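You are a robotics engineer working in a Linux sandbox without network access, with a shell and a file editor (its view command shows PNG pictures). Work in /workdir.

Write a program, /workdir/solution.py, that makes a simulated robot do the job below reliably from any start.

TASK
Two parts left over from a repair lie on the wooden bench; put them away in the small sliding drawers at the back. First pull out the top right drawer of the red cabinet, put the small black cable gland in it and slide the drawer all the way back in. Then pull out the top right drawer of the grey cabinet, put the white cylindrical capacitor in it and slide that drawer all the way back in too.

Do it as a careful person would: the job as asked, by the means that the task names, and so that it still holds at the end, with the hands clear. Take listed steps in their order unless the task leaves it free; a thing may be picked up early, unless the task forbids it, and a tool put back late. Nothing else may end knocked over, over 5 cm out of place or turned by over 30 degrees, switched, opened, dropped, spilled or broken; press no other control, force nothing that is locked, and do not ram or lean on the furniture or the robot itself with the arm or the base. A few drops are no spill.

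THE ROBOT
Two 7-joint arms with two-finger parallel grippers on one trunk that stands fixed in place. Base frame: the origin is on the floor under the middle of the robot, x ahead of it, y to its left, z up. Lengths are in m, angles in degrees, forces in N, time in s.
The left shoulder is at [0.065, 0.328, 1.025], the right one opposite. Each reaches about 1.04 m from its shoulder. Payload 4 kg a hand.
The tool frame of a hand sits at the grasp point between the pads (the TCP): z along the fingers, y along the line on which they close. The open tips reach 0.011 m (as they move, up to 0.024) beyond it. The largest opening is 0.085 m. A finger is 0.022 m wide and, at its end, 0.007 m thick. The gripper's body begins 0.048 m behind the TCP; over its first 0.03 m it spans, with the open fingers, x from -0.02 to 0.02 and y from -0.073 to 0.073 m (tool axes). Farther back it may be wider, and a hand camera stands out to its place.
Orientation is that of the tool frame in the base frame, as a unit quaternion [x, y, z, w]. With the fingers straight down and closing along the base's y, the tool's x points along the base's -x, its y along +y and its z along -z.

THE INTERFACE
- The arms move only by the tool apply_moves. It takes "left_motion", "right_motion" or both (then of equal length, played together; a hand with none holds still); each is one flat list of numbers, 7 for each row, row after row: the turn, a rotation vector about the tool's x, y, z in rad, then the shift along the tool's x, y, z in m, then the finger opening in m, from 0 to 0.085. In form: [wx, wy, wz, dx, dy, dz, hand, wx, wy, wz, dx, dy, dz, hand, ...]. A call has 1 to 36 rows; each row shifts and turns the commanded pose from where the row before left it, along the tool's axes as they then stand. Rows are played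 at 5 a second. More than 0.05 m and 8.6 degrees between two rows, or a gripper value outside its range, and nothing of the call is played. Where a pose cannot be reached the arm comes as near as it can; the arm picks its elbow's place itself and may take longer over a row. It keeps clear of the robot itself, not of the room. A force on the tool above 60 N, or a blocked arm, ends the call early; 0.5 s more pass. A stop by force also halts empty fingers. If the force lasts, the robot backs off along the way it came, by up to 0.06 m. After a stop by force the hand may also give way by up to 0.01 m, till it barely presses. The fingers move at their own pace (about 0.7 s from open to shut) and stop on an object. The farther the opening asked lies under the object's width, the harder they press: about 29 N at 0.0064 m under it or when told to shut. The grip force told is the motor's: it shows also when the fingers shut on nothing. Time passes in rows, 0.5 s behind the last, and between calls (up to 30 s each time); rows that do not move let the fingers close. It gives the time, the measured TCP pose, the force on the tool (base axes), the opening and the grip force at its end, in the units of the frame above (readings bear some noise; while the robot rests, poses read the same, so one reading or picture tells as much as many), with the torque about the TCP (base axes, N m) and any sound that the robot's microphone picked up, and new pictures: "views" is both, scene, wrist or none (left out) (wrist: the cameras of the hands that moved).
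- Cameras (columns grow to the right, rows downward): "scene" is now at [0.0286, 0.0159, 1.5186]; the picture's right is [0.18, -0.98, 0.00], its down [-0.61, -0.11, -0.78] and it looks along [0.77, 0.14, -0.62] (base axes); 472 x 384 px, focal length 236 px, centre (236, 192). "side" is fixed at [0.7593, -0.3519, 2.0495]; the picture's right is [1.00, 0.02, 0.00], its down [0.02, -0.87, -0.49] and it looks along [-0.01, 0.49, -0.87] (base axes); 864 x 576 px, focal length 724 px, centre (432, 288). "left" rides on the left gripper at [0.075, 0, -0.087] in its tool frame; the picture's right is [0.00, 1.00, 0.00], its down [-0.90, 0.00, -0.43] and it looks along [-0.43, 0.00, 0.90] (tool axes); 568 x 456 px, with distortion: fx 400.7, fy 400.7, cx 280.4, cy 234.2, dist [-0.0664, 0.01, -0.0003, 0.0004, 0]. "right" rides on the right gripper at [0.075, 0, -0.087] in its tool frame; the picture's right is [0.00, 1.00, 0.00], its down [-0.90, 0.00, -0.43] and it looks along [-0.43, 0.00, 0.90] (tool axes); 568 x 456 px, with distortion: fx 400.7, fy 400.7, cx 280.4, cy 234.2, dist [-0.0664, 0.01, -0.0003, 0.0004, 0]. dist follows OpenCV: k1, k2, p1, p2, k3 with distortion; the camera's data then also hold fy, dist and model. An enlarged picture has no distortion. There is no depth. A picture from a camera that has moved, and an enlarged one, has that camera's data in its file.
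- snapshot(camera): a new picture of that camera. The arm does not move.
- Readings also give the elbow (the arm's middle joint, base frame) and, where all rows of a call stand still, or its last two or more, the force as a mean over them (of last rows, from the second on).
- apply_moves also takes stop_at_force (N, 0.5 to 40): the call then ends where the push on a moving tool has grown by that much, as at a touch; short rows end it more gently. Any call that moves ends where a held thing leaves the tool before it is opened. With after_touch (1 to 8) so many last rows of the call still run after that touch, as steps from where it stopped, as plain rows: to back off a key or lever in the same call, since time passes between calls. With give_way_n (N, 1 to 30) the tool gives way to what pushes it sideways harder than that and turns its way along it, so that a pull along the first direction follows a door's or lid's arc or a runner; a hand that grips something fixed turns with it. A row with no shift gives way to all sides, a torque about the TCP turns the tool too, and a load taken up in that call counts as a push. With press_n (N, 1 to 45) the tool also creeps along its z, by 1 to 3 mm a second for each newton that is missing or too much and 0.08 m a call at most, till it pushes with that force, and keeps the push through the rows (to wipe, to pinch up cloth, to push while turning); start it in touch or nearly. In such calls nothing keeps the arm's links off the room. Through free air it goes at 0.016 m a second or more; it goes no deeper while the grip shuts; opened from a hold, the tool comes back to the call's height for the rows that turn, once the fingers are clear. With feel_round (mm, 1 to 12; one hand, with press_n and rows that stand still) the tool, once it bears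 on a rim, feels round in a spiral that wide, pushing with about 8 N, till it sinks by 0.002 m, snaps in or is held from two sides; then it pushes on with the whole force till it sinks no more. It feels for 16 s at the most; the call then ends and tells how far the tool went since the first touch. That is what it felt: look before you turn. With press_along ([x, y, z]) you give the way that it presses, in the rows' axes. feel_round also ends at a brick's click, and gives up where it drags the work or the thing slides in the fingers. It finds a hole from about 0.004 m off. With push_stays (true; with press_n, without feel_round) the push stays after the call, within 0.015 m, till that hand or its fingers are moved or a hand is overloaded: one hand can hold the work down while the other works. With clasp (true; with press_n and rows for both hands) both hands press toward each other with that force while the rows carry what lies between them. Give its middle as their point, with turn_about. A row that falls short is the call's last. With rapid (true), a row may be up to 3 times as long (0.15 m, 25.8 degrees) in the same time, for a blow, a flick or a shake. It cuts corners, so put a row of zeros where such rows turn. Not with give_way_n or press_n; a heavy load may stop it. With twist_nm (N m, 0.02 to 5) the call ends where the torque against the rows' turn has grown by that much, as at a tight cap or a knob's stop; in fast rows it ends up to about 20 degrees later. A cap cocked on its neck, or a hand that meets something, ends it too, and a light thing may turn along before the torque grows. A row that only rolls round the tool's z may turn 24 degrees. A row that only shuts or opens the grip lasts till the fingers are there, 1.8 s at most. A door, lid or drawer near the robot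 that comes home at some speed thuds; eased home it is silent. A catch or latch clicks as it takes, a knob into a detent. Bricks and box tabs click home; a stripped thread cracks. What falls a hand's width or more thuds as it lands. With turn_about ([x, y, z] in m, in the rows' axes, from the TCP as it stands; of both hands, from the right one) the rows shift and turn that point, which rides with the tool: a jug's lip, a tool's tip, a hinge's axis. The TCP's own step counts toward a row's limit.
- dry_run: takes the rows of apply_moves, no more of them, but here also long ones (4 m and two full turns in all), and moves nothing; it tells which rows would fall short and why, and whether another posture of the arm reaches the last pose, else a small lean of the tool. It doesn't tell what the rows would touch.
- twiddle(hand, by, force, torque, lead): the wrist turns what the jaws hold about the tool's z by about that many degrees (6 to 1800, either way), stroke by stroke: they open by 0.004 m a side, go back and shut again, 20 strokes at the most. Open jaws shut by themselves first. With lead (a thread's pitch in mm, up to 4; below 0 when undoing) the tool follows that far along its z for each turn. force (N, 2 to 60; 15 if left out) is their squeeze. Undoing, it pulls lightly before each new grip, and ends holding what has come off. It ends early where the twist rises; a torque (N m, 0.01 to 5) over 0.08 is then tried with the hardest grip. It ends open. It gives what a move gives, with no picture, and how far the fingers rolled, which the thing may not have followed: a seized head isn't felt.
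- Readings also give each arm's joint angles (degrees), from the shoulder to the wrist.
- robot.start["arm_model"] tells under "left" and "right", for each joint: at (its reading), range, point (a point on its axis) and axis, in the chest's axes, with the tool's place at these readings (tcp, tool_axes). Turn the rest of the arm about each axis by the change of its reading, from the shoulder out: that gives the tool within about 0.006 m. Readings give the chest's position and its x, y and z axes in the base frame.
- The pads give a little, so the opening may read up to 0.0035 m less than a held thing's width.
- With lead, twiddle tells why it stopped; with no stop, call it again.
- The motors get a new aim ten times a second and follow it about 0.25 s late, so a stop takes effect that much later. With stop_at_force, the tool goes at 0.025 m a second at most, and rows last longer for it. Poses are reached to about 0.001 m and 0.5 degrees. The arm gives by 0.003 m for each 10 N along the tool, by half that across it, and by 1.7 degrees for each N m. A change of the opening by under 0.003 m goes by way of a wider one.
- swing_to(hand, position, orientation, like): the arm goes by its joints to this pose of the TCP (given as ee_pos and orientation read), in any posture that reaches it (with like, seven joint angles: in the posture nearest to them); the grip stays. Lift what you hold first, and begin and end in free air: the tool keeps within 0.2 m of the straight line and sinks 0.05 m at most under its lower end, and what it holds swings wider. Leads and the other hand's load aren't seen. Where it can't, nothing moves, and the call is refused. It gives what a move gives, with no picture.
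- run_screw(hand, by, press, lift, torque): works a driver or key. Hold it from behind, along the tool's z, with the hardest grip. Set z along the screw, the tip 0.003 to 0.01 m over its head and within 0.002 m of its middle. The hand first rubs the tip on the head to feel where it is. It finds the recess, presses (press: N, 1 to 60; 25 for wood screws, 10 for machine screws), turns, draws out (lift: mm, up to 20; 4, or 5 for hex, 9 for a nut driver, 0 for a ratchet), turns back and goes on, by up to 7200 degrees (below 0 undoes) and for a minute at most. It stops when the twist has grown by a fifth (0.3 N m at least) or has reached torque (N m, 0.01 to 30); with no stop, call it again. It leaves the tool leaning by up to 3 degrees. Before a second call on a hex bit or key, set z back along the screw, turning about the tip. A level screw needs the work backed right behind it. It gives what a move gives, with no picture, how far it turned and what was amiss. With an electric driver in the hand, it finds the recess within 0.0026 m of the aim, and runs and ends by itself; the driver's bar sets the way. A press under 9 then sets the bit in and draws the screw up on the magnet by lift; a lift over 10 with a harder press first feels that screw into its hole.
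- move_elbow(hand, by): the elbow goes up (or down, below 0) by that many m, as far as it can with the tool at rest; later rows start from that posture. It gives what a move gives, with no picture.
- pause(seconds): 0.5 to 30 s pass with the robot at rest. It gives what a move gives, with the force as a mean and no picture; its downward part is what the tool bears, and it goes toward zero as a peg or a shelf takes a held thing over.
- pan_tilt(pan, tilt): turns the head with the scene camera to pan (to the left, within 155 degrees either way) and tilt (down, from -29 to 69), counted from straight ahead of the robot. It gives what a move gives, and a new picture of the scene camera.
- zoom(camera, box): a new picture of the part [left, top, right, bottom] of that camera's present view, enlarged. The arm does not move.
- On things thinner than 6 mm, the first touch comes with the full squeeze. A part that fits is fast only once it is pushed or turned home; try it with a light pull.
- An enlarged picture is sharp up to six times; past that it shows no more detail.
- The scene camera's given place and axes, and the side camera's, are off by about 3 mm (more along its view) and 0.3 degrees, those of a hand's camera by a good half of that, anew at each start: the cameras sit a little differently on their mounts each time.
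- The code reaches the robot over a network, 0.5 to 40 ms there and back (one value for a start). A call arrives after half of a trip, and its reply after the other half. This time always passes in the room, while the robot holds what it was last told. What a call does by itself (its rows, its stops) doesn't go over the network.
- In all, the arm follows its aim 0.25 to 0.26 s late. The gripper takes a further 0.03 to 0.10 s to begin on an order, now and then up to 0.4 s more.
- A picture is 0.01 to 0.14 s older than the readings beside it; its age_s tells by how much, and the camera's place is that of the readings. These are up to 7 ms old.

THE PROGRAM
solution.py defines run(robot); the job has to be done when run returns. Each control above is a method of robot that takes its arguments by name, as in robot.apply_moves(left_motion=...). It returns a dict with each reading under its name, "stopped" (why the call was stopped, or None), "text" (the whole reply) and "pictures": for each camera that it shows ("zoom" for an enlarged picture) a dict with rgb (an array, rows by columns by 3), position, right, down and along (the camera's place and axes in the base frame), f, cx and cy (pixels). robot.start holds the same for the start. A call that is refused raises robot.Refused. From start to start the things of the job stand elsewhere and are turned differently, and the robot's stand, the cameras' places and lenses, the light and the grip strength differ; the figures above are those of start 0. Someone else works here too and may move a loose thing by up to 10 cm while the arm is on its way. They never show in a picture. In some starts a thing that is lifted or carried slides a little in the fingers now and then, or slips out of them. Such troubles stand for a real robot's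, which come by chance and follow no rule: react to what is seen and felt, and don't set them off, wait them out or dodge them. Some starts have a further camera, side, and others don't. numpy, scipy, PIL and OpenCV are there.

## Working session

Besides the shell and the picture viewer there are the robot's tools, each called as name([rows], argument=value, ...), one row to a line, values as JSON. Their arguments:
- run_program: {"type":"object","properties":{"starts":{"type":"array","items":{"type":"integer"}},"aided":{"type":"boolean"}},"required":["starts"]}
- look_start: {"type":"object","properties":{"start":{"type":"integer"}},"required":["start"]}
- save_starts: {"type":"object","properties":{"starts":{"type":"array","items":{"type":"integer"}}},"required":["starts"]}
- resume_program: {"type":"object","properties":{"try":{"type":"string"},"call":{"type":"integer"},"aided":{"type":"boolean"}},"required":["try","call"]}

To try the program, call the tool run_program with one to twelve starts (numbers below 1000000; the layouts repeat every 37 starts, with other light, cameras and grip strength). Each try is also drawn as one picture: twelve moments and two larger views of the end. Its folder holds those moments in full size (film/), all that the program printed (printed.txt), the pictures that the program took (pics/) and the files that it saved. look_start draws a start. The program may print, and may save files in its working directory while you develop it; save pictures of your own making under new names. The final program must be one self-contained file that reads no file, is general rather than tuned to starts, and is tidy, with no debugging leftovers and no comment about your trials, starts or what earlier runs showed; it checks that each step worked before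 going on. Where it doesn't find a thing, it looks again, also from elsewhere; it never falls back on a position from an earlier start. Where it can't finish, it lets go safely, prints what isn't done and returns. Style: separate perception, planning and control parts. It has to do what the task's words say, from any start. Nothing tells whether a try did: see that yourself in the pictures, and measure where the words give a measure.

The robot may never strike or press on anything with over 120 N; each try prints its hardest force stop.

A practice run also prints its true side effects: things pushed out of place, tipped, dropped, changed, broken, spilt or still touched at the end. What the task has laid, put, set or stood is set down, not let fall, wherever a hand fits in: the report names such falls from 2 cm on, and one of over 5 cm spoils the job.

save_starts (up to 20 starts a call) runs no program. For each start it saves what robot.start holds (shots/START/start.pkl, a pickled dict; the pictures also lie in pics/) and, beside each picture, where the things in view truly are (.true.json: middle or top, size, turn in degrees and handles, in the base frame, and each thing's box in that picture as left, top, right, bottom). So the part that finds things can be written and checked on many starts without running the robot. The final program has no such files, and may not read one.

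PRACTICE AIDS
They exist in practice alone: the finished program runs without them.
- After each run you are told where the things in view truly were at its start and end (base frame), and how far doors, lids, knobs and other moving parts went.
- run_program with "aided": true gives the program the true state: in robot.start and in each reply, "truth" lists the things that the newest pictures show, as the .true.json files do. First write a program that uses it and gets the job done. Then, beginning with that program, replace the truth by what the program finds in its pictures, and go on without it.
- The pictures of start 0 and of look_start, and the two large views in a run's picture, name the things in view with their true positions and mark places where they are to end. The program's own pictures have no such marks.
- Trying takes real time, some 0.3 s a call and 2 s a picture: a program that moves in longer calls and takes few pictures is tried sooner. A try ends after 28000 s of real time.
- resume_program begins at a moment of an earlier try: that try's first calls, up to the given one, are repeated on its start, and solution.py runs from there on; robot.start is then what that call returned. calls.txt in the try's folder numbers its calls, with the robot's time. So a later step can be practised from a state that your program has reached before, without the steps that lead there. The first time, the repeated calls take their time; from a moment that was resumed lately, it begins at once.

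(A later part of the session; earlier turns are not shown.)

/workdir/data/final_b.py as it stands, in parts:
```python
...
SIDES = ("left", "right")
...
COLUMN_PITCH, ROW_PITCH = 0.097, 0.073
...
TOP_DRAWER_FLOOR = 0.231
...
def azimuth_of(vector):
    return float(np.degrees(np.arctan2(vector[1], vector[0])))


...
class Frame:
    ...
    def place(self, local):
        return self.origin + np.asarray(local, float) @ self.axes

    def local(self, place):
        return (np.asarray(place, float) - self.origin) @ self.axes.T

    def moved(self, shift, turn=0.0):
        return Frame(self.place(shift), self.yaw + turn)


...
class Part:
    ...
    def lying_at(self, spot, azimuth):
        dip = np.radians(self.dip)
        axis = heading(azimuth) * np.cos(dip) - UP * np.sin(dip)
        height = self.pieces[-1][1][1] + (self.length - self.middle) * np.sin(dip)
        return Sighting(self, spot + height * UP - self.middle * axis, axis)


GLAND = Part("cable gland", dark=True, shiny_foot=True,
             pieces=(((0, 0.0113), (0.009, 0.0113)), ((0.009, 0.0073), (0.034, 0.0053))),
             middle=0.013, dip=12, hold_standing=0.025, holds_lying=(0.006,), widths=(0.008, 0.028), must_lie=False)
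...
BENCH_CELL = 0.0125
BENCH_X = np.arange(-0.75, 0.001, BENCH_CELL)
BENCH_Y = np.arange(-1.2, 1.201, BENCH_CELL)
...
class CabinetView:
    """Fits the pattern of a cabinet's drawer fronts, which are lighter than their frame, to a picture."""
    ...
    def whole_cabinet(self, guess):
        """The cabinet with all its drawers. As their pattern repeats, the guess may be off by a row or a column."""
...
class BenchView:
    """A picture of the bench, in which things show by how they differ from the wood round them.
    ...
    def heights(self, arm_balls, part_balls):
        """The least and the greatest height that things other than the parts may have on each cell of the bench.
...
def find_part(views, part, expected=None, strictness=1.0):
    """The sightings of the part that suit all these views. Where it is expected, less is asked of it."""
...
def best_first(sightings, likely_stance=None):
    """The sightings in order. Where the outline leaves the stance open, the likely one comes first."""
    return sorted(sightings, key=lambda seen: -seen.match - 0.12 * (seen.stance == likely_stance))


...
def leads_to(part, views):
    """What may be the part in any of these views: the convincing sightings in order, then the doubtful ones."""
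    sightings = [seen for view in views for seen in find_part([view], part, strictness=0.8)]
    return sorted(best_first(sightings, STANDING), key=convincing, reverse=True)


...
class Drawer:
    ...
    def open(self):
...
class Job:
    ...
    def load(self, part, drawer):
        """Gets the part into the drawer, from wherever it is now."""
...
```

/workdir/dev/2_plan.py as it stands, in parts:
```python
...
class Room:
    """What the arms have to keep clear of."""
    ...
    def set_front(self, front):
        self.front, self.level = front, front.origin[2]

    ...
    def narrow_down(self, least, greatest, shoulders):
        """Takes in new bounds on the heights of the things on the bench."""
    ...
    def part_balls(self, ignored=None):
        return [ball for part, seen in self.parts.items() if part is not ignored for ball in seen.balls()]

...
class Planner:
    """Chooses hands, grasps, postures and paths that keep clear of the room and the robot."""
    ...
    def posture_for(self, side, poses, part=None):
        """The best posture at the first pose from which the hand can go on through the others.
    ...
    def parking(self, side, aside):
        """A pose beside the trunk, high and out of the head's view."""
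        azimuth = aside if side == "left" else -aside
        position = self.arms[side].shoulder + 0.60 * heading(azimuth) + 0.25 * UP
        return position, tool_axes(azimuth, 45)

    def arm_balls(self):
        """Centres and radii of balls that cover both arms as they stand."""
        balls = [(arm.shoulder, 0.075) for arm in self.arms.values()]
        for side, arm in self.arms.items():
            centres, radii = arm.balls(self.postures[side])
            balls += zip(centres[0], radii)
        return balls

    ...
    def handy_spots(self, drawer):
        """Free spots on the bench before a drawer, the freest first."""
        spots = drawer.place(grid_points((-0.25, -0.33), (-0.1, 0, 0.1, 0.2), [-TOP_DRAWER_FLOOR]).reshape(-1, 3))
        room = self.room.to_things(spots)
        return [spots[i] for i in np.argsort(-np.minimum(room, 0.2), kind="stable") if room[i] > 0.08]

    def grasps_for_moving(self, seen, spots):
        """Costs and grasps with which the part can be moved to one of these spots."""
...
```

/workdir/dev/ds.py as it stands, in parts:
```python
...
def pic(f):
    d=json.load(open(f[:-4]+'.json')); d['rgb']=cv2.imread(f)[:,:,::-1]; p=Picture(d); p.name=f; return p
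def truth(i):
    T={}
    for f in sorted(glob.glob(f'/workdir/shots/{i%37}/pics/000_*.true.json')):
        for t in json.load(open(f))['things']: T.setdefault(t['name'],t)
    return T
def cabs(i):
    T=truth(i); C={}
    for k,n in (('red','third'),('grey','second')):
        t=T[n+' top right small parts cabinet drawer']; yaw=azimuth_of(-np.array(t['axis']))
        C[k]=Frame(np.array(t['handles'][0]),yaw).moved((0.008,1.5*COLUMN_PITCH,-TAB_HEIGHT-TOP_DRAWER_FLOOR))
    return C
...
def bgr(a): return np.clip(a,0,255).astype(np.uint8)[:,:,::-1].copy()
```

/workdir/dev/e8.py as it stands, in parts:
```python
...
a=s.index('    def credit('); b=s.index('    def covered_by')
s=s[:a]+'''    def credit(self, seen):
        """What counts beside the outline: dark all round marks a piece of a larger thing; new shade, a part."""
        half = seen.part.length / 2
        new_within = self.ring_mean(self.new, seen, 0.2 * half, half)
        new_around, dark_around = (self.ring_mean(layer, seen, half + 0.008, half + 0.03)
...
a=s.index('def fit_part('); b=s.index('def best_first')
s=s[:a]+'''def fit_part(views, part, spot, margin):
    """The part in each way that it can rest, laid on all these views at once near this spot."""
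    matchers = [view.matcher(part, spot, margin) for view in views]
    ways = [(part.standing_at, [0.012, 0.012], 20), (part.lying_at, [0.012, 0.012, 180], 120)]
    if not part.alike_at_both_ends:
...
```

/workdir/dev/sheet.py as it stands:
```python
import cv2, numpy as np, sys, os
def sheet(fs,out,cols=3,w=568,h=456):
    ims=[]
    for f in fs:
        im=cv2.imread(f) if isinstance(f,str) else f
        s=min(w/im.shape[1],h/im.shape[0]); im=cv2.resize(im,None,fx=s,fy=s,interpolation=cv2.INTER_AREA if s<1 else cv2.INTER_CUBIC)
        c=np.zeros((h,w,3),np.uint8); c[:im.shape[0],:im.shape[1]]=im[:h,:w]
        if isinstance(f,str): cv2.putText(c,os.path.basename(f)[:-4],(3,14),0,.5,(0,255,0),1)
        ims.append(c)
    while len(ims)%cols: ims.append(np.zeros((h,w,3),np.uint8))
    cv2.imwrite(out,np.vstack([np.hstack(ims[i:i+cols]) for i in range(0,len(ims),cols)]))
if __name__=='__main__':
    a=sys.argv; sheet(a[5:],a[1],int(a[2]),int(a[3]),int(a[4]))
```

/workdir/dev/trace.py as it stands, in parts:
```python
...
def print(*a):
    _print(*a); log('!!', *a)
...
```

```bash
cd /workdir/dev; cat ds.py; echo -----; cat 1c_bench.py; cat 1d_eyes.py; sed -n 1,30p 1a_picture.py; sed -n '/def to_furniture/,/def fits/p' 2_plan.py; ls ../shots | tr '\n' ' '; ls ../runs/024_start82/pics | grep png | tr '\n' ' '
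```

```text
import json, glob, re, os, sys
exec(open('/workdir/dev/0_head.py').read()+''.join(open(f).read() for f in sorted(glob.glob('/workdir/dev/1[a-d]_*.py'))))
np.set_printoptions(precision=4, suppress=True, linewidth=180)
from sheet import sheet
def pic(f):
    d=json.load(open(f[:-4]+'.json')); d['rgb']=cv2.imread(f)[:,:,::-1]; p=Picture(d); p.name=f; return p
def truth(i):
    T={}
    for f in sorted(glob.glob(f'/workdir/shots/{i%37}/pics/000_*.true.json')):
        for t in json.load(open(f))['things']: T.setdefault(t['name'],t)
    return T
def cabs(i):
    T=truth(i); C={}
    for k,n in (('red','third'),('grey','second')):
        t=T[n+' top right small parts cabinet drawer']; yaw=azimuth_of(-np.array(t['axis']))
        C[k]=Frame(np.array(t['handles'][0]),yaw).moved((0.008,1.5*COLUMN_PITCH,-TAB_HEIGHT-TOP_DRAWER_FLOOR))
    return C
RUNS={0:'/workdir/runs/006_start0',**{i:f'/workdir/runs/007_start{i}' for i in (4,8,17,18,22)}}
def pics(run,kind): return [f for f in sorted(glob.glob(f'{run}/pics/*.png')) if re.search(kind,os.path.basename(f)) and not os.path.basename(f).startswith('000')]
def bgr(a): return np.clip(a,0,255).astype(np.uint8)[:,:,::-1].copy()
-----
def ramp(values, low, high):
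    return np.clip((values - low) / (high - low), 0, 1)


def smooth(image, sigma):
    """A wide Gaussian blur, made on a smaller copy."""
    shrink = min(4 / sigma, 1)
    small = cv2.resize(image, None, fx=shrink, fy=shrink, interpolation=cv2.INTER_AREA)
    return cv2.resize(cv2.GaussianBlur(small, (0, 0), sigma * shrink), image.shape[1::-1])


def silhouettes(pixels, count, shape):
    """A mask for each of count convex pieces, whose points come one piece after the other."""
    masks = np.zeros((count, *shape), np.uint8)
    for mask, piece in zip(masks, np.split(pixels, count)):
        hull = cv2.convexHull(np.round(16 * piece).astype(np.int32))
        cv2.fillConvexPoly(mask, hull, 255, cv2.LINE_AA, shift=4)
    return masks / np.float32(255)


def overlap(first, second):
    return float(np.minimum(first, second).sum() / (np.maximum(first, second).sum() + 1e-6))


class BenchView:
    """A picture of the bench, in which things show by how they differ from the wood round them.

    Given an earlier view from the same place, a thing that has come since also shows by its shade.
    """

    def __init__(self, picture, row, earlier=None):
        self.picture, self.row, self.level = picture, row, row.origin[2]
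        self.scale = picture.scale(picture.at_height(picture.centre, self.level))
        logs = picture.logs(0.7)
        light, warmth = logs[..., 0], logs[..., 0] - logs[..., 2]
        woody = (warmth > 0.25) & (logs[..., 1] > logs[..., 2])
        if woody.mean() < 0.02:
            woody[:] = True
        woody &= (warmth > 0.6 * np.median(warmth[woody])) & (light > np.median(light[woody]) - 0.6)
        weight = woody.astype(np.float32) + 1e-4
        wood_light, wood_warmth = (
            (smooth(weight * layer, 0.03 * self.scale) + 0.01 * np.average(layer, weights=weight))
            / (smooth(weight, 0.03 * self.scale) + 0.01) for layer in (light, warmth))
        self.dark = ramp(wood_light - light, 0.45, 0.95)
        colourless = ramp(1 - warmth / np.maximum(wood_warmth, 0.2), 0.2, 0.55)
        self.black, self.pale = colourless * self.dark, colourless * ramp(light - wood_light, -0.6, -0.3)
        self.other = np.max([self.dark, colourless, ramp(warmth - wood_warmth, 0.35, 0.55)], 0)
        places = picture.at_height(grid_points(range(picture.height), range(picture.width))[..., ::-1], self.level)
        self.before_cabinets = np.float32(row.local(places)[..., 0] < -0.006)
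        self.new = np.zeros_like(light)
        if earlier:
            old_logs, old_pale = (earlier.picture.sample(layer, places)
                                  for layer in (earlier.picture.logs(1.5), earlier.pale))
            shade = (old_logs - picture.logs(1.5)).max(-1)
            self.new = ramp(shade - np.median(shade), 0.08, 0.25) * (1 - old_pale)

    def tone(self, part):
        return self.black if part.dark else self.pale

    def spots(self, part):
        """The places on the bench of the patches that are new, or most like the part in size and tone."""
        radius = part.pieces[-1][0][1] * self.scale
        spots = []
        for patches, others, count in ((self.tone(part), self.other, 3), (self.new, self.new, 2)):
            response = (smooth(patches * self.before_cabinets, 0.6 * radius)
                        - 1.5 * smooth(others * self.before_cabinets, 3 * radius))
            peaks = (response == ndimage.maximum_filter(response, int(4 * radius) + 1)) & (response > 0.05)
            pixels = np.argwhere(peaks)[np.argsort(-response[peaks]), ::-1]
            places = [self.picture.at_height(pixel, self.level + part.middle) - part.middle * UP for pixel in pixels]
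            spots += [place for place in places if BENCH_X[0] < self.row.local(place)[0] < 0][:count]
        return spots

    def ring_mean(self, layer, seen, inner, outer):
        """The mean of a layer on a ring round a sighting."""
        radii = np.linspace(inner, outer, 8)[:, None, None]
        turn = np.linspace(0, 2 * np.pi, 60, endpoint=False)[:, None]
        right, down, _ = self.picture.axes
        ring = seen.along(seen.part.length / 2) + radii * (np.cos(turn) * right + np.sin(turn) * down)
        return float(self.picture.sample(layer, ring).mean())

    def credit(self, seen):
        """What counts beside the outline: dark all round marks a piece of a larger thing; new shade, a part."""
        half = seen.part.length / 2
        new_within = self.ring_mean(self.new, seen, 0.2 * half, half)
        new_around, dark_around = (self.ring_mean(layer, seen, half + 0.008, half + 0.03)
                                   for layer in (self.new, self.dark * self.before_cabinets))
        return 2 * seen.part.dark * max(new_within - 2 * new_around, 0) - dark_around

    def matcher(self, part, spot, margin):
        """A function that tells how well a sighting near this spot, and a margin round it, match the picture."""
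        middle = spot + part.middle * UP
        scale, centre = self.picture.scale(middle), np.round(self.picture.project(middle))
        half = int(scale * (0.5 * part.length + 0.018))
        other, tone, counts = (cv2.getRectSubPix(layer, (2 * half + 1,) * 2, tuple(centre))
                               for layer in (self.other, self.tone(part), self.before_cabinets))

        def match(seen):
            rims = self.picture.project(seen.outline()) - centre + half
            masks = silhouettes(rims, len(part.pieces), other.shape)
            whole = masks.max(0)
            near = counts * (cv2.distanceTransform(np.uint8(whole < 0.5), cv2.DIST_L2, 3) < margin * scale)
            if part.shiny_foot and seen.axis @ (self.picture.position - seen.foot) < 0:
                masks[1:] *= 1 - masks[0]
                masks *= 1 - (1 - other) * silhouettes(rims[:RIM_POINTS], 1, other.shape)
            masks *= 0.3 + 0.7 * counts
            likeness = (overlap(other * near, masks.max(0)) + overlap(tone * near, masks[-1])) / 2
            return likeness * (1 - 0.7 * np.average(other, weights=near * (1 - whole) + 1e-6))
        return match

    def covered_by(self, balls):
        """The mask of the pixels that these balls hide."""
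        mask = np.zeros(self.other.shape, bool)
        sphere = unit(grid_points(*[(-1, -0.4, 0.4, 1)] * 3).reshape(-1, 3))
        for centre, radius in balls:
            if (centre - self.picture.position) @ self.picture.axes[2] > 0.05:
                mask |= silhouettes(self.picture.project(centre + (radius + 0.015) * sphere), 1, mask.shape)[0] > 0
        return mask

    def large_things(self, within):
        """The mask of the things that are larger than the parts. Stains and glare have no dark in them."""
        size = int(0.06 * self.scale) | 1
        things = cv2.morphologyEx(((self.other > 0.6) & within).astype(np.uint8), cv2.MORPH_CLOSE,
                                  cv2.getStructuringElement(cv2.MORPH_ELLIPSE, (size, size)))
        labels, count = ndimage.label(things)
        solid = ndimage.sum(self.dark, labels, np.arange(count + 1)) > (0.03 * self.scale) ** 2
        return (things > 0) & solid[labels]

    def columns(self, mask, cells):
        """How high a column on each cell stays within a mask. It may have gaps, as bare metal mirrors the wood."""
        tops = np.zeros(cells.shape[:2])
        for height in np.arange(0.005, TALLEST_THING, BENCH_CELL):
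            filled = self.picture.sample(np.float32(mask), cells + height * UP) > 0.5
            tops[filled & (height < np.where(tops > 0, tops + 0.15, 0.03))] = height + BENCH_CELL
        return tops

    def heights(self, arm_balls, part_balls):
        """The least and the greatest height that things other than the parts may have on each cell of the bench.

        The two differ where a cell is out of view or behind an arm.
        """
        picture, arms = self.picture, self.covered_by(arm_balls)
        cells = self.row.place(grid_points(BENCH_X, BENCH_Y, [0])[:, :, 0])
        wood, visible = (picture.sample(np.float32(mask & ~arms), cells) > 0.5 for mask in (self.other < 0.5, True))
        on_bench = BENCH_X > BENCH_X[np.argmax(wood.sum(1) > 0.4 * visible.sum(1) + 5)] + 0.03
        near_view = cells[on_bench][picture.shows(cells[on_bench], -100)]
        if len(near_view) < 100:
            raise Trouble("the bench is not in view")
        top = silhouettes(picture.project(near_view), 1, arms.shape)[0] > 0.5
        things = self.large_things(top & ~arms & ~self.covered_by(part_balls))
        least, greatest = (self.columns(mask, cells) for mask in (things, things | arms & top))
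        greatest[~picture.shows(cells, 2) & on_bench[:, None]] = TALLEST_THING
        return least, greatest


def fit_part(views, part, spot, margin):
    """The part in each way that it can rest, laid on all these views at once near this spot."""
    matchers = [view.matcher(part, spot, margin) for view in views]
    ways = [(part.standing_at, [0.012, 0.012], 20), (part.lying_at, [0.012, 0.012, 180], 120)]
    if not part.alike_at_both_ends:
        ways.append((part.upside_down_at, [0.012, 0.012], 20))
    for resting_at, spans, guesses in ways:
        def placed(change):
            return resting_at(spot + [*change[:2], 0], *change[2:])

        change, match = best_fit(lambda change: np.mean([match(placed(change)) for match in matchers]),
                                 np.array(spans), guesses)
        if all(view.picture.shows(placed(change).outline()).all() for view in views):
            yield replace(placed(change), match=match)


def find_part(views, part, expected=None, strictness=1.0):
    """The sightings of the part that suit all these views. Where it is expected, less is asked of it."""
    least = strictness * LEAST_MATCH[part.dark]
    fits = [replace(seen, match=seen.match + np.mean([view.credit(seen) for view in views]))
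            for spot in views[0].spots(part) for seen in fit_part(views, part, spot, 0.012)]
    found = [seen for seen in fits if seen.match > least]
    if expected:
        spot = np.append(expected.centre[:2], views[0].level)
        found += [seen for seen in fit_part(views, part, spot, 0.006) if seen.match > 0.8 * least]
    return found


def best_first(sightings, likely_stance=None):
    """The sightings in order. Where the outline leaves the stance open, the likely one comes first."""
    return sorted(sightings, key=lambda seen: -seen.match - 0.12 * (seen.stance == likely_stance))


def convincing(seen):
    return seen.match > LEAST_MATCH[seen.part.dark]


def leads_to(part, views):
    """What may be the part in any of these views: the convincing sightings in order, then the doubtful ones."""
    sightings = [seen for view in views for seen in find_part([view], part, strictness=0.8)]
    return sorted(best_first(sightings, STANDING), key=convincing, reverse=True)


def distinct(sightings):
    """These sightings without those that are at the place of an earlier one."""
    return [seen for i, seen in enumerate(sightings)
            if all(np.linalg.norm(seen.centre - earlier.centre) > 0.04 for earlier in sightings[:i])]


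def new_area_in_drawer(before, after, drawer):
    """How much of an open drawer's floor differs between two pictures from nearly the same place."""
    cell = 0.001
    inside = grid_points(np.arange(0.006 - DRAWER_TRAVEL, 0.035, cell),
                         np.arange(-DRAWER_WIDTH / 2, DRAWER_WIDTH / 2, cell), [0.012])[:, :, 0]
    old, new = (picture.sample(picture.logs(1.5), drawer.place(inside)) for picture in (before, after))
    new -= np.median(new - old, (0, 1))
    play = np.ones((5, 5))
    change = np.maximum(new - cv2.dilate(old, play), cv2.erode(old, play) - new).max(-1)
    return ndimage.binary_opening(change > 0.08, np.ones((4, 4))).sum() * cell ** 2


def boxes_over(picture, places):
    """Few boxes, each a third as wide as the picture, that cover these places."""
    size = np.array([picture.width, picture.height]) / 3
    middles = (grid_points(*[np.linspace(0, 2, 13)] * 2).reshape(-1, 2) + 0.5) * size
    pixels = picture.project(places[picture.shows(places, 8)])
    covers = np.all(np.abs(pixels - middles[:, None]) < size / 2 - 8, -1)
    while covers.sum(1).max() > 3:
        best = covers.sum(1).argmax()
        yield tuple(picture.box_around(middles[best], size[0]))
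        covers = covers[:, ~covers[best]]


class Eyes:
    """Aims the cameras, and finds the things in their pictures."""

    def __init__(self, body):
        self.body = body
        self.first_pan = body.readings["head pan, tilt"][0]
        self.head = Picture(body.readings["pictures"]["scene"]).position
        self.first_scan = {}        # the first view of each piece of the bench, by its box

    def face(self, point):
        sight = unit(point - self.head)
        return self.body.turn_head(azimuth_of(sight), -np.degrees(np.arcsin(sight[2])))

    def cabinet_near(self, guess):
        """The cabinet near a guess, and the shade of its frame, from a close-up with room all round it."""
        corners = guess.place(grid_points([0], (-0.32, 0.32), (-0.09, 0.39)).reshape(-1, 3))
        wide = self.face(corners.mean(0))
        view = CabinetView(self.body.zoom("scene", wide.box_around(wide.project(corners))))
        cabinet = view.whole_cabinet(guess)
        return cabinet, view.frame_shade(cabinet)

    def find_red_cabinet(self):
        for turn in (0, -40, 40, -90, 90):
            wide = self.body.turn_head(self.first_pan + turn, 36)
            guesses = [CabinetView(self.body.zoom("scene", wide.box_around(patch, 0.8 * wide.focal[0])))
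                       .search(wide.ray(patch)) for patch in red_patches(wide)]
            for guess in [guess for match, guess in guesses if match > 0.35]:
                with suppress(Trouble):
                    cabinet, (red, green, _) = self.cabinet_near(guess)
                    if red > 1.4 * green:
                        return cabinet
        raise Trouble("the red cabinet is not in sight")

    def find_grey_cabinet(self, red):
        """Goes through the cabinets in line with the red one for that with a light, colourless frame."""
        for slot in (1, -1, 2, -2):
            with suppress(Trouble):
                cabinet, shade = self.cabinet_near(red.moved((0, slot * (CABINET_WIDTH + 0.04), 0)))
                level_with_red = abs(red.local(cabinet.origin)[2]) < ROW_PITCH / 2
                if level_with_red and shade.min() > 0.27 and shade.max() < 1.25 * shade.min():
                    return cabinet
        raise Trouble("the grey cabinet is not in sight")

    def check_cabinet(self, side, cabinet):
        """The cabinet's frame, as a hand's camera sees it from close by."""
        view = CabinetView(self.body.look(side))
        match, cabinet = view.slide_in_depth(cabinet, 0.028, 0.024)
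        if match < 0.2:
            raise Trouble("the cabinet is not where it was seen")
        return view.refine(cabinet)

    def scan_bench(self, wide, row, places):
        """Enlarged pieces of the head's present view that cover these places."""
        for box in list(self.first_scan) or boxes_over(wide, places):
            view = BenchView(self.body.zoom("scene", list(box)), row, self.first_scan.get(box))
            self.first_scan.setdefault(box, view)
            yield view

    def from_hand(self, side, row):
        return BenchView(self.body.look(side), row)


# ======================================================================================
# Perception
# ======================================================================================

# The grid on which the bench is mapped, in the frame of the red cabinet.
BENCH_CELL = 0.0125
BENCH_X = np.arange(-0.75, 0.001, BENCH_CELL)
BENCH_Y = np.arange(-1.2, 1.201, BENCH_CELL)
TALLEST_THING = 0.30
# How well an outline has to match a picture to count: of a pale part, and of a dark one.
LEAST_MATCH = (0.64, 0.43)


class Picture:
    """A picture with its camera. Pixel places count from the middle of the first pixel."""

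    def __init__(self, data):
        self.rgb = np.asarray(data["rgb"], np.float32)
        self.height, self.width = self.rgb.shape[:2]
        self.position = np.array(data["position"], float)
        self.axes = np.array([data["right"], data["down"], data["along"]], float)
        self.focal = np.array([data["f"], data.get("fy", data["f"])], float)
        self.centre = np.array([data["cx"], data["cy"]], float) - 0.5
        self.distortion = np.array(data.get("dist", np.zeros(5)), float)

    def project(self, points):
        seen = (np.asarray(points, float) - self.position) @ self.axes.T
        x, y = np.moveaxis(np.clip(seen[..., :2] / np.maximum(seen[..., 2:], 1e-3), -2, 2), -1, 0)
        k1, k2, p1, p2, k3 = self.distortion
        r2 = x * x + y * y
    def to_furniture(self, points):
        """Distances from points to the cabinets, the wall behind them and any open drawer."""
        if self.front is None:
            return np.full(points.shape[:-1], 1.0)
        local = self.front.local(points)
        tabs = box_distance(local, (-TAB_LENGTH, -5, FRONT_BOTTOM + TAB_HEIGHT), (5, 5, CABINET_HEIGHT))
        fronts = box_distance(local, (0, -5, -5), (5, 5, CABINET_HEIGHT))
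        distance = np.min([tabs, fronts, CABINET_DEPTH - local[..., 0]], 0)
        for drawer in self.open_drawers.values():
            low = (-DRAWER_TRAVEL - TAB_LENGTH, -FRONT_WIDTH / 2, 0)
            high = (0, FRONT_WIDTH / 2, DRAWER_RIM)
            distance = np.minimum(distance, box_distance(drawer.local(points), low, high))
        return distance


@dataclass(frozen=True)
class Grasp:
    side: str
    position: np.ndarray
    azimuth: float
    tilt: float
    held: Sighting          # the part in the tool frame
    widths: tuple           # least and greatest opening at which it is properly held
    slanted: bool = False   # the hand comes in along its fingers, not from above
    posture: np.ndarray = None

    @property
    def axes(self):
        return tool_axes(self.azimuth, self.tilt)

    @property
    def opening(self):
        """Of the fingers on their way down."""
        return min(self.widths[1] + 0.03, FULL_OPENING)

    @property
    def part_in_room(self):
        return replace(self.held, foot=self.position + self.axes @ self.held.foot, axis=self.axes @ self.held.axis)

    def fits(self, gap):
0 1 10 11 12 13 14 15 16 17 18 19 20 21 22 23 24 25 26 27 28 29 3 30 31 32 33 34 35 36 4 5 6 7 8 9 000_left.png 000_right.png 000_scene.png 000_side.png 014_scene.png 015_zoom.png 016_scene.png 017_zoom.png 018_scene.png 019_zoom.png 020_scene.png 021_zoom.png 022_zoom.png 023_zoom.png 024_zoom.png 025_zoom.png 026_zoom.png 027_zoom.png 034_right.png 053_right.png 054_scene.png 059_right.png 074_right.png 078_scene.png 079_zoom.png 080_zoom.png 081_zoom.png 082_zoom.png 083_zoom.png 084_zoom.png 085_zoom.png 103_scene.png 104_zoom.png 105_zoom.png 106_zoom.png 107_zoom.png 108_zoom.png 109_zoom.png 110_zoom.png 120_right.png 123_right.png 130_scene.png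 131_zoom.png 132_zoom.png 133_zoom.png 134_zoom.png 135_zoom.png 136_zoom.png 137_zoom.png 145_right.png 147_right.png 155_scene.png 156_zoom.png 157_zoom.png 158_zoom.png 159_zoom.png 160_zoom.png 161_zoom.png 162_zoom.png 173_right.png 175_right.png 182_scene.png 183_zoom.png 184_zoom.png 185_zoom.png 186_zoom.png 187_zoom.png 188_zoom.png 189_zoom.png 197_right.png 199_right.png 206_scene.png 207_zoom.png 208_zoom.png 209_zoom.png 210_zoom.png 211_zoom.png 212_zoom.png 213_zoom.png 221_right.png 223_right.png 230_scene.png 231_zoom.png 232_zoom.png 233_zoom.png 234_zoom.png 235_zoom.png 236_zoom.png 237_zoom.png 245_right.png 247_right.png 254_scene.png 255_zoom.png 256_zoom.png 257_zoom.png 258_zoom.png 259_zoom.png 260_zoom.png 261_zoom.png 269_right.png 271_right.png 278_scene.png 279_zoom.png 280_zoom.png 281_zoom.png 282_zoom.png 283_zoom.png 284_zoom.png 285_zoom.png 293_right.png 295_right.png 301_scene.png 302_zoom.png 303_zoom.png 304_zoom.png 305_zoom.png 306_zoom.png 307_zoom.png 308_zoom.png 319_right.png 321_right.png 327_scene.png 328_zoom.png 329_zoom.png 330_zoom.png 331_zoom.png 332_zoom.png 333_zoom.png 334_zoom.png 341_right.png 343_right.png 350_scene.png 351_zoom.png 352_zoom.png 353_zoom.png 354_zoom.png 355_zoom.png 356_zoom.png 357_zoom.png 364_right.png 366_right.png 373_scene.png 374_zoom.png 375_zoom.png 376_zoom.png 377_zoom.png 378_zoom.png 379_zoom.png 380_zoom.png 385_right.png 401_right.png 402_scene.png 406_right.png 417_right.png 421_scene.png 422_zoom.png 423_zoom.png 424_zoom.png 425_zoom.png 426_zoom.png 427_zoom.png 428_zoom.png 434_right.png 436_right.png 440_right.png 458_right.png 
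```

```bash
cd /workdir/dev; P=../runs/024_start82/pics; python3 sheet.py /tmp/s82.png 3 568 456 $P/120_right.png $P/123_right.png $P/059_right.png $P/145_right.png $P/147_right.png $P/078_scene.png
```

```text
(no output)
```

View /tmp/s82.png

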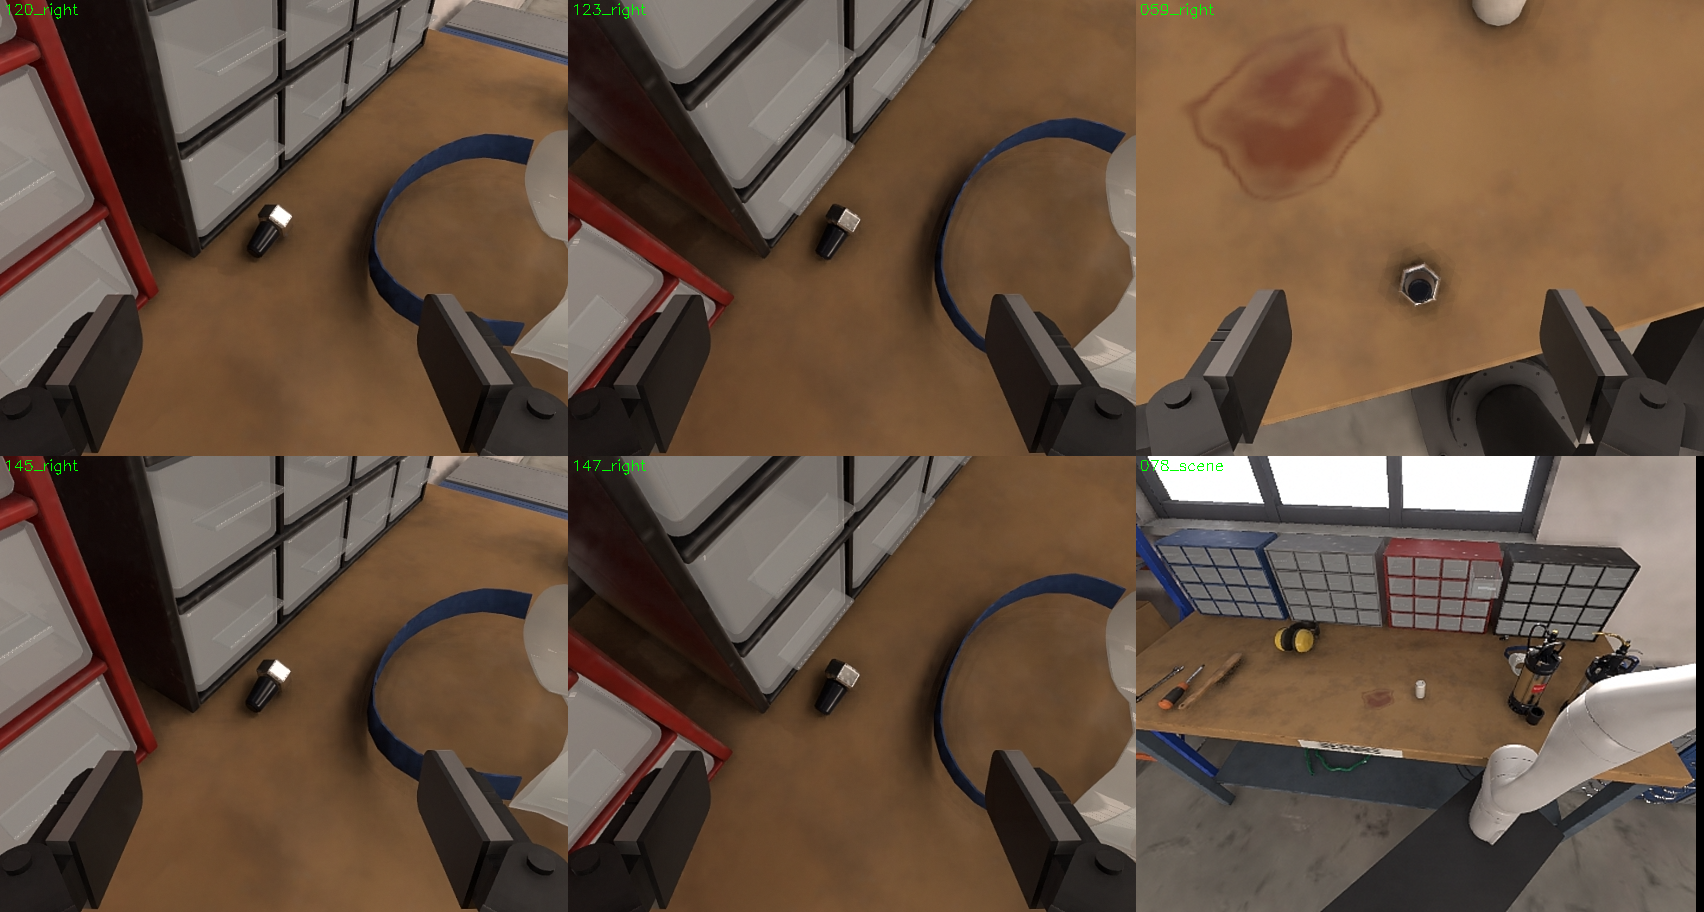

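```bash
cd /workdir/dev; cat > t32.py <<'EOF'
from ds import *
import pickle,time
exec(open('2_plan.py').read())
P_='../runs/024_start82/pics/'
s=pickle.load(open('../shots/8/start.pkl','rb')); C=cabs(8)
print(C['red'], s['chest position'])
D={k:c.moved((0,-1.5*COLUMN_PITCH,TOP_DRAWER_FLOOR)) for k,c in C.items()}
room=Room(0.85); room.row=C['red']; room.set_front(C['red']); P=Planner(s,room)
m,red=0,None
v=CabinetView(pic(P_+'017_zoom.png')); red=v.whole_cabinet(C['red']); print('seen red',red)
room.row=red; room.set_front(red)
D['red']=red.moved((0,-1.5*COLUMN_PITCH,TOP_DRAWER_FLOOR))
views=[BenchView(pic(P_+n),red) for n in ('120_right.png','123_right.png')]
seen=best_first(find_part(views,GLAND))[0]; print(seen.stance,red.local(seen.centre),azimuth_of(seen.axis)-red.yaw,seen.match)
room.parts={GLAND:seen}
sh=[a.shoulder for a in P.arms.values()]
for n,aside in (('020_scene.png',100),('078_scene.png',100),('103_scene.png',122)):
    for side in SIDES: P.postures[side]=P.posture_for(side,[P.parking(side,aside)])[1] if P.posture_for(side,[P.parking(side,aside)]) else P.postures[side]
    b=BenchView(pic(P_+n),red).heights(P.arm_balls(),room.part_balls()); room.narrow_down(*b,sh)
def show(H,name):
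    im=cv2.applyColorMap(np.uint8(np.clip(H[::-1,::-1]*800,0,255)),cv2.COLORMAP_TURBO); im=cv2.resize(im,None,fx=8,fy=8,interpolation=0)
    l=red.local(seen.centre); cv2.circle(im,(int((BENCH_Y[-1]-l[1])/BENCH_CELL*8+4),int((0-l[0])/BENCH_CELL*8+4)),5,(255,255,255),-1)
    for p in sh:
        l=red.local(p); cv2.circle(im,(int((BENCH_Y[-1]-l[1])/BENCH_CELL*8+4),int((0-l[0])/BENCH_CELL*8+4)),9,(255,0,255),-1)
    cv2.imwrite(name,im)
if __name__=='__main__':
    show(room.heights,'/tmp/m.png')
    spots=P.handy_spots(D['red']); print(len(spots))
    o=P.grasps_for_moving(seen,spots); print('mapped',[(round(c,1),g.side,round(g.azimuth-red.yaw),g.tilt) for c,g in o])
    H0=room.heights.copy()
    X,Y=np.meshgrid(BENCH_X,BENCH_Y,indexing='ij'); H=np.zeros(X.shape)
    room.narrow_down(H,H,[]); o=P.grasps_for_moving(seen,spots); print('empty',[(round(c,1),g.side,round(g.azimuth-red.yaw),g.tilt) for c,g in o])
    for x,y in ((-.37,-.2945),(-.402,-.4375)): H[(np.abs(X-x)<.08)&(np.abs(Y-y)<.06)]=.29
    room.narrow_down(H,H,[]); o=P.grasps_for_moving(seen,spots); print('pumps',[(round(c,1),g.side,round(g.azimuth-red.yaw),g.tilt) for c,g in o])
    for k,t in truth(8).items(): print(k,red.local(t['centre']) if 'centre' in t else '',t.get('size'))
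EOF
time python3 t32.py
```

```text
Frame(origin=array([ 0.6715, -0.6858,  0.85  ]), yaw=-45.0) [-0.0002, -0.0001, 1.0247]
seen red Frame(origin=array([ 0.6705, -0.6865,  0.8486]), yaw=np.float64(-45.124497607830186))Traceback (most recent call last):
  File "/workdir/dev/t32.py", line 14, in <module>
    seen=best_first(find_part(views,GLAND))[0]; print(seen.stance,red.local(seen.centre),azimuth_of(seen.axis)-red.yaw,seen.match)
         ~~~~~~~~~~~~~~~~~~~~~~~~~~~~~~~~~~^^^
IndexError: list index out of range

real	0m17.591s
user	0m16.579s
sys	0m0.467s
```

View /tmp/m.png

```text
The path /tmp/m.png does not exist. Please provide a valid path.
```

```bash
cd /workdir/dev; cat > t33.py <<'EOF'
from ds import *
P_='../runs/024_start82/pics/'
C=cabs(8); red=C['red']
def sh(s): return '%s %s az %.0f m %.2f'%(s.stance,red.local(s.centre).round(3),azimuth_of(s.axis)-red.yaw,s.match)
first=[BenchView(pic(P_+'%03d_zoom.png'%i),red) for i in range(21,28)]
views=[BenchView(pic(P_+'%03d_zoom.png'%(104+i)),red,first[i]) for i in range(7)]
L=leads_to(GLAND,views)
for s in L: print('lead',sh(s))
views=[BenchView(pic(P_+n),red) for n in ('120_right.png','123_right.png')]
print([red.local(s).round(3) for s in views[0].spots(GLAND)])
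for s in best_first(find_part(views,GLAND,strictness=.5)): print('free',sh(s))
for s in best_first(find_part(views,GLAND,L[0])): print('exp',sh(s))
sheet([bgr(np.dstack([l*255]*3)) for v in views for l in (v.other,v.black,v.before_cabinets)],'/tmp/m.png',3)
EOF
time python3 t33.py
```

```text
lead 0 [-0.038 -0.272  0.01 ] az 62 m 1.99
lead 0 [-0.038 -0.272  0.01 ] az 62 m 1.99
lead 0 [-0.035 -0.273  0.01 ] az 82 m 1.94
lead 1 [-0.035 -0.264  0.013] az 45 m 1.35
lead 1 [-0.035 -0.265  0.013] az 45 m 1.35
lead -1 [-0.035 -0.264  0.021] az -135 m 1.28
lead -1 [-0.034 -0.265  0.021] az -135 m 1.25
lead 0 [-0.105 -0.635  0.01 ] az 189 m 0.47
lead 1 [-0.116 -0.624  0.013] az 45 m 0.38
lead 1 [-0.116 -0.623  0.013] az 45 m 0.35
[array([-0.107, -0.428,  0.   ]), array([-0.117, -0.27 ,  0.   ]), array([-0.021, -0.16 ,  0.   ])]
free 0 [-0.096 -0.411  0.01 ] az 58 m 0.30
free 0 [-0.018 -0.136  0.01 ] az 74 m 0.29
free 0 [-0.096 -0.283  0.01 ] az 155 m 0.29
free 1 [-0.093 -0.286  0.013] az 45 m 0.22
free 1 [-0.02  -0.128  0.013] az 45 m 0.22
exp 0 [-0.029 -0.272  0.01 ] az 93 m 0.58
exp 1 [-0.03  -0.262  0.013] az 45 m 0.43
real	0m57.120s
user	0m56.079s
sys	0m0.685s
```

View /tmp/m.png

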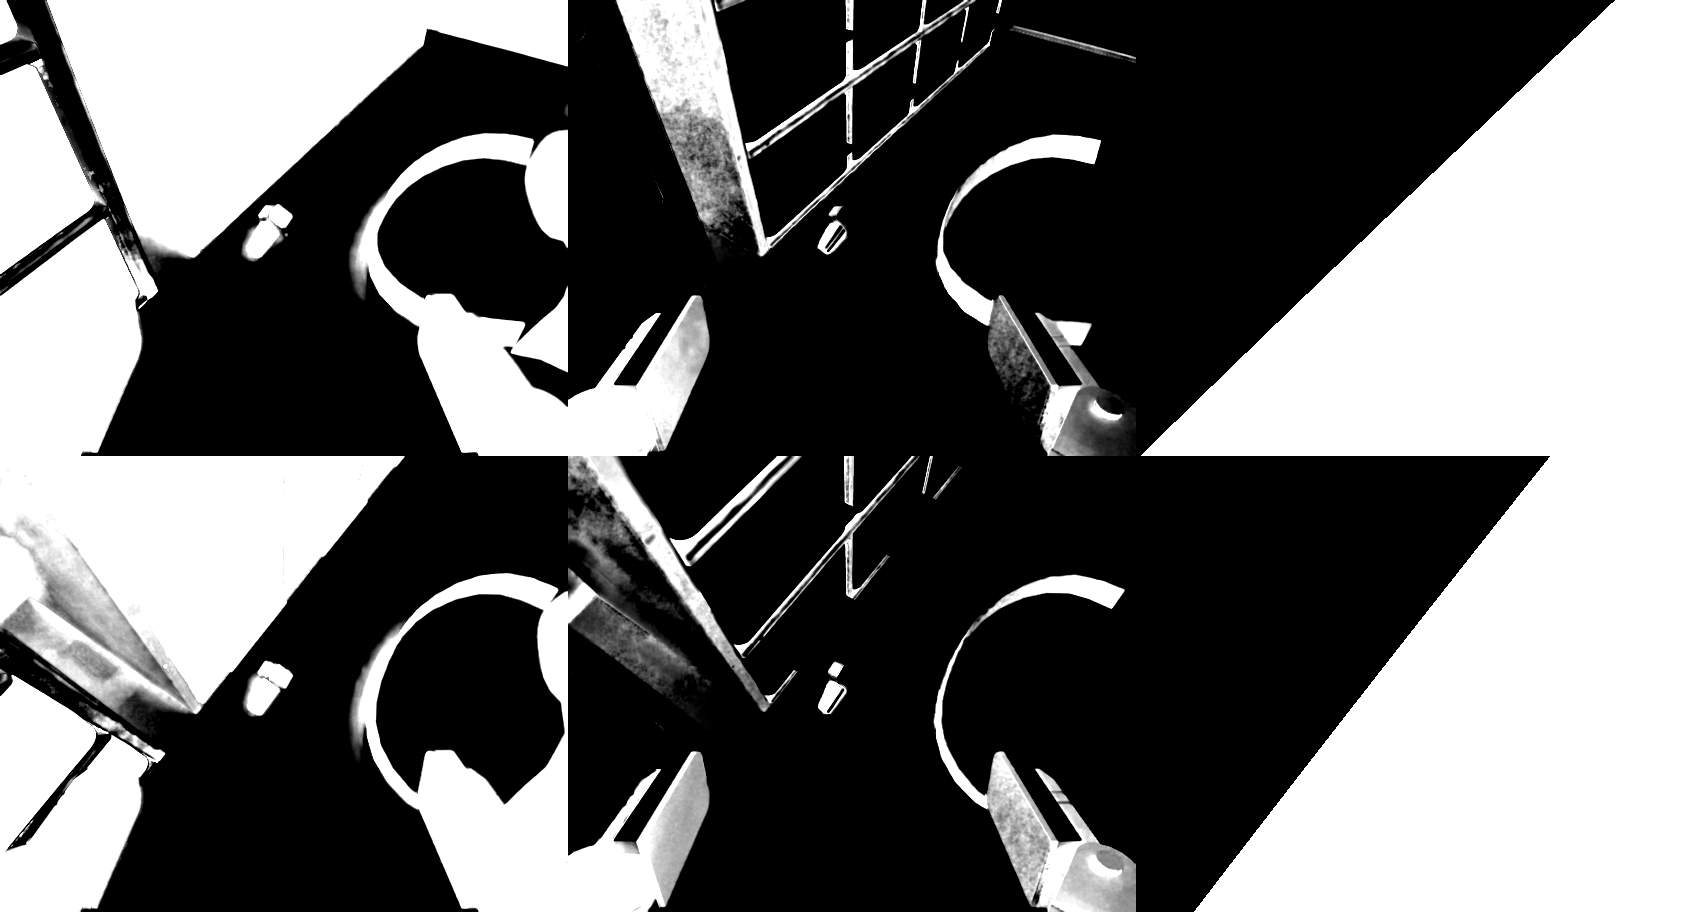

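```bash
cd /workdir/dev; python3 - <<'EOF'
s=open('t32.py').read()
s=s.replace("""v=CabinetView(pic(P_+'017_zoom.png')); red=v.whole_cabinet(C['red']); print('seen red',red)""","red=C['red']")
s=s.replace("seen=best_first(find_part(views,GLAND))[0]","seen=GLAND.lying_at(red.place((-.029,-.272,0)),red.yaw+93)")
open('t32.py','w').write(s)
EOF
time python3 t32.py
```

```text
Frame(origin=array([ 0.6715, -0.6858,  0.85  ]), yaw=-45.0) [-0.0002, -0.0001, 1.0247]
0 [-0.029  -0.272   0.0097] 93.0 1.0
6
mapped []
empty [(np.float64(5.2), 'right', 0, 55), (np.float64(5.3), 'right', 15, 55), (np.float64(5.7), 'right', 345, 55), (np.float64(5.8), 'right', 0, 55), (np.float64(6.0), 'right', 15, 55), (np.float64(6.4), 'right', 345, 55)]
pumps []
third top right small parts cabinet drawer [ 0.0754 -0.1455  0.248 ] None
cable gland [-0.5001  0.1161  0.017 ] [0.021, 0.024, 0.034]
second top right small parts cabinet drawer [0.0754 0.2844 0.248 ] None
capacitor [-0.3566  0.0306  0.031 ] [0.029, 0.03, 0.063]
second top right small parts cabinet drawer inside  [0.083, 0.145]
returned pump [-0.37  -0.294  0.14 ] [0.086, 0.144, 0.28]
safety goggles [-0.16  -0.34   0.037] [0.164, 0.159, 0.076]
oil can [-0.2095 -0.5592  0.093 ] [0.186, 0.078, 0.186]
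real	0m13.894s
user	0m13.601s
sys	0m0.393s
```

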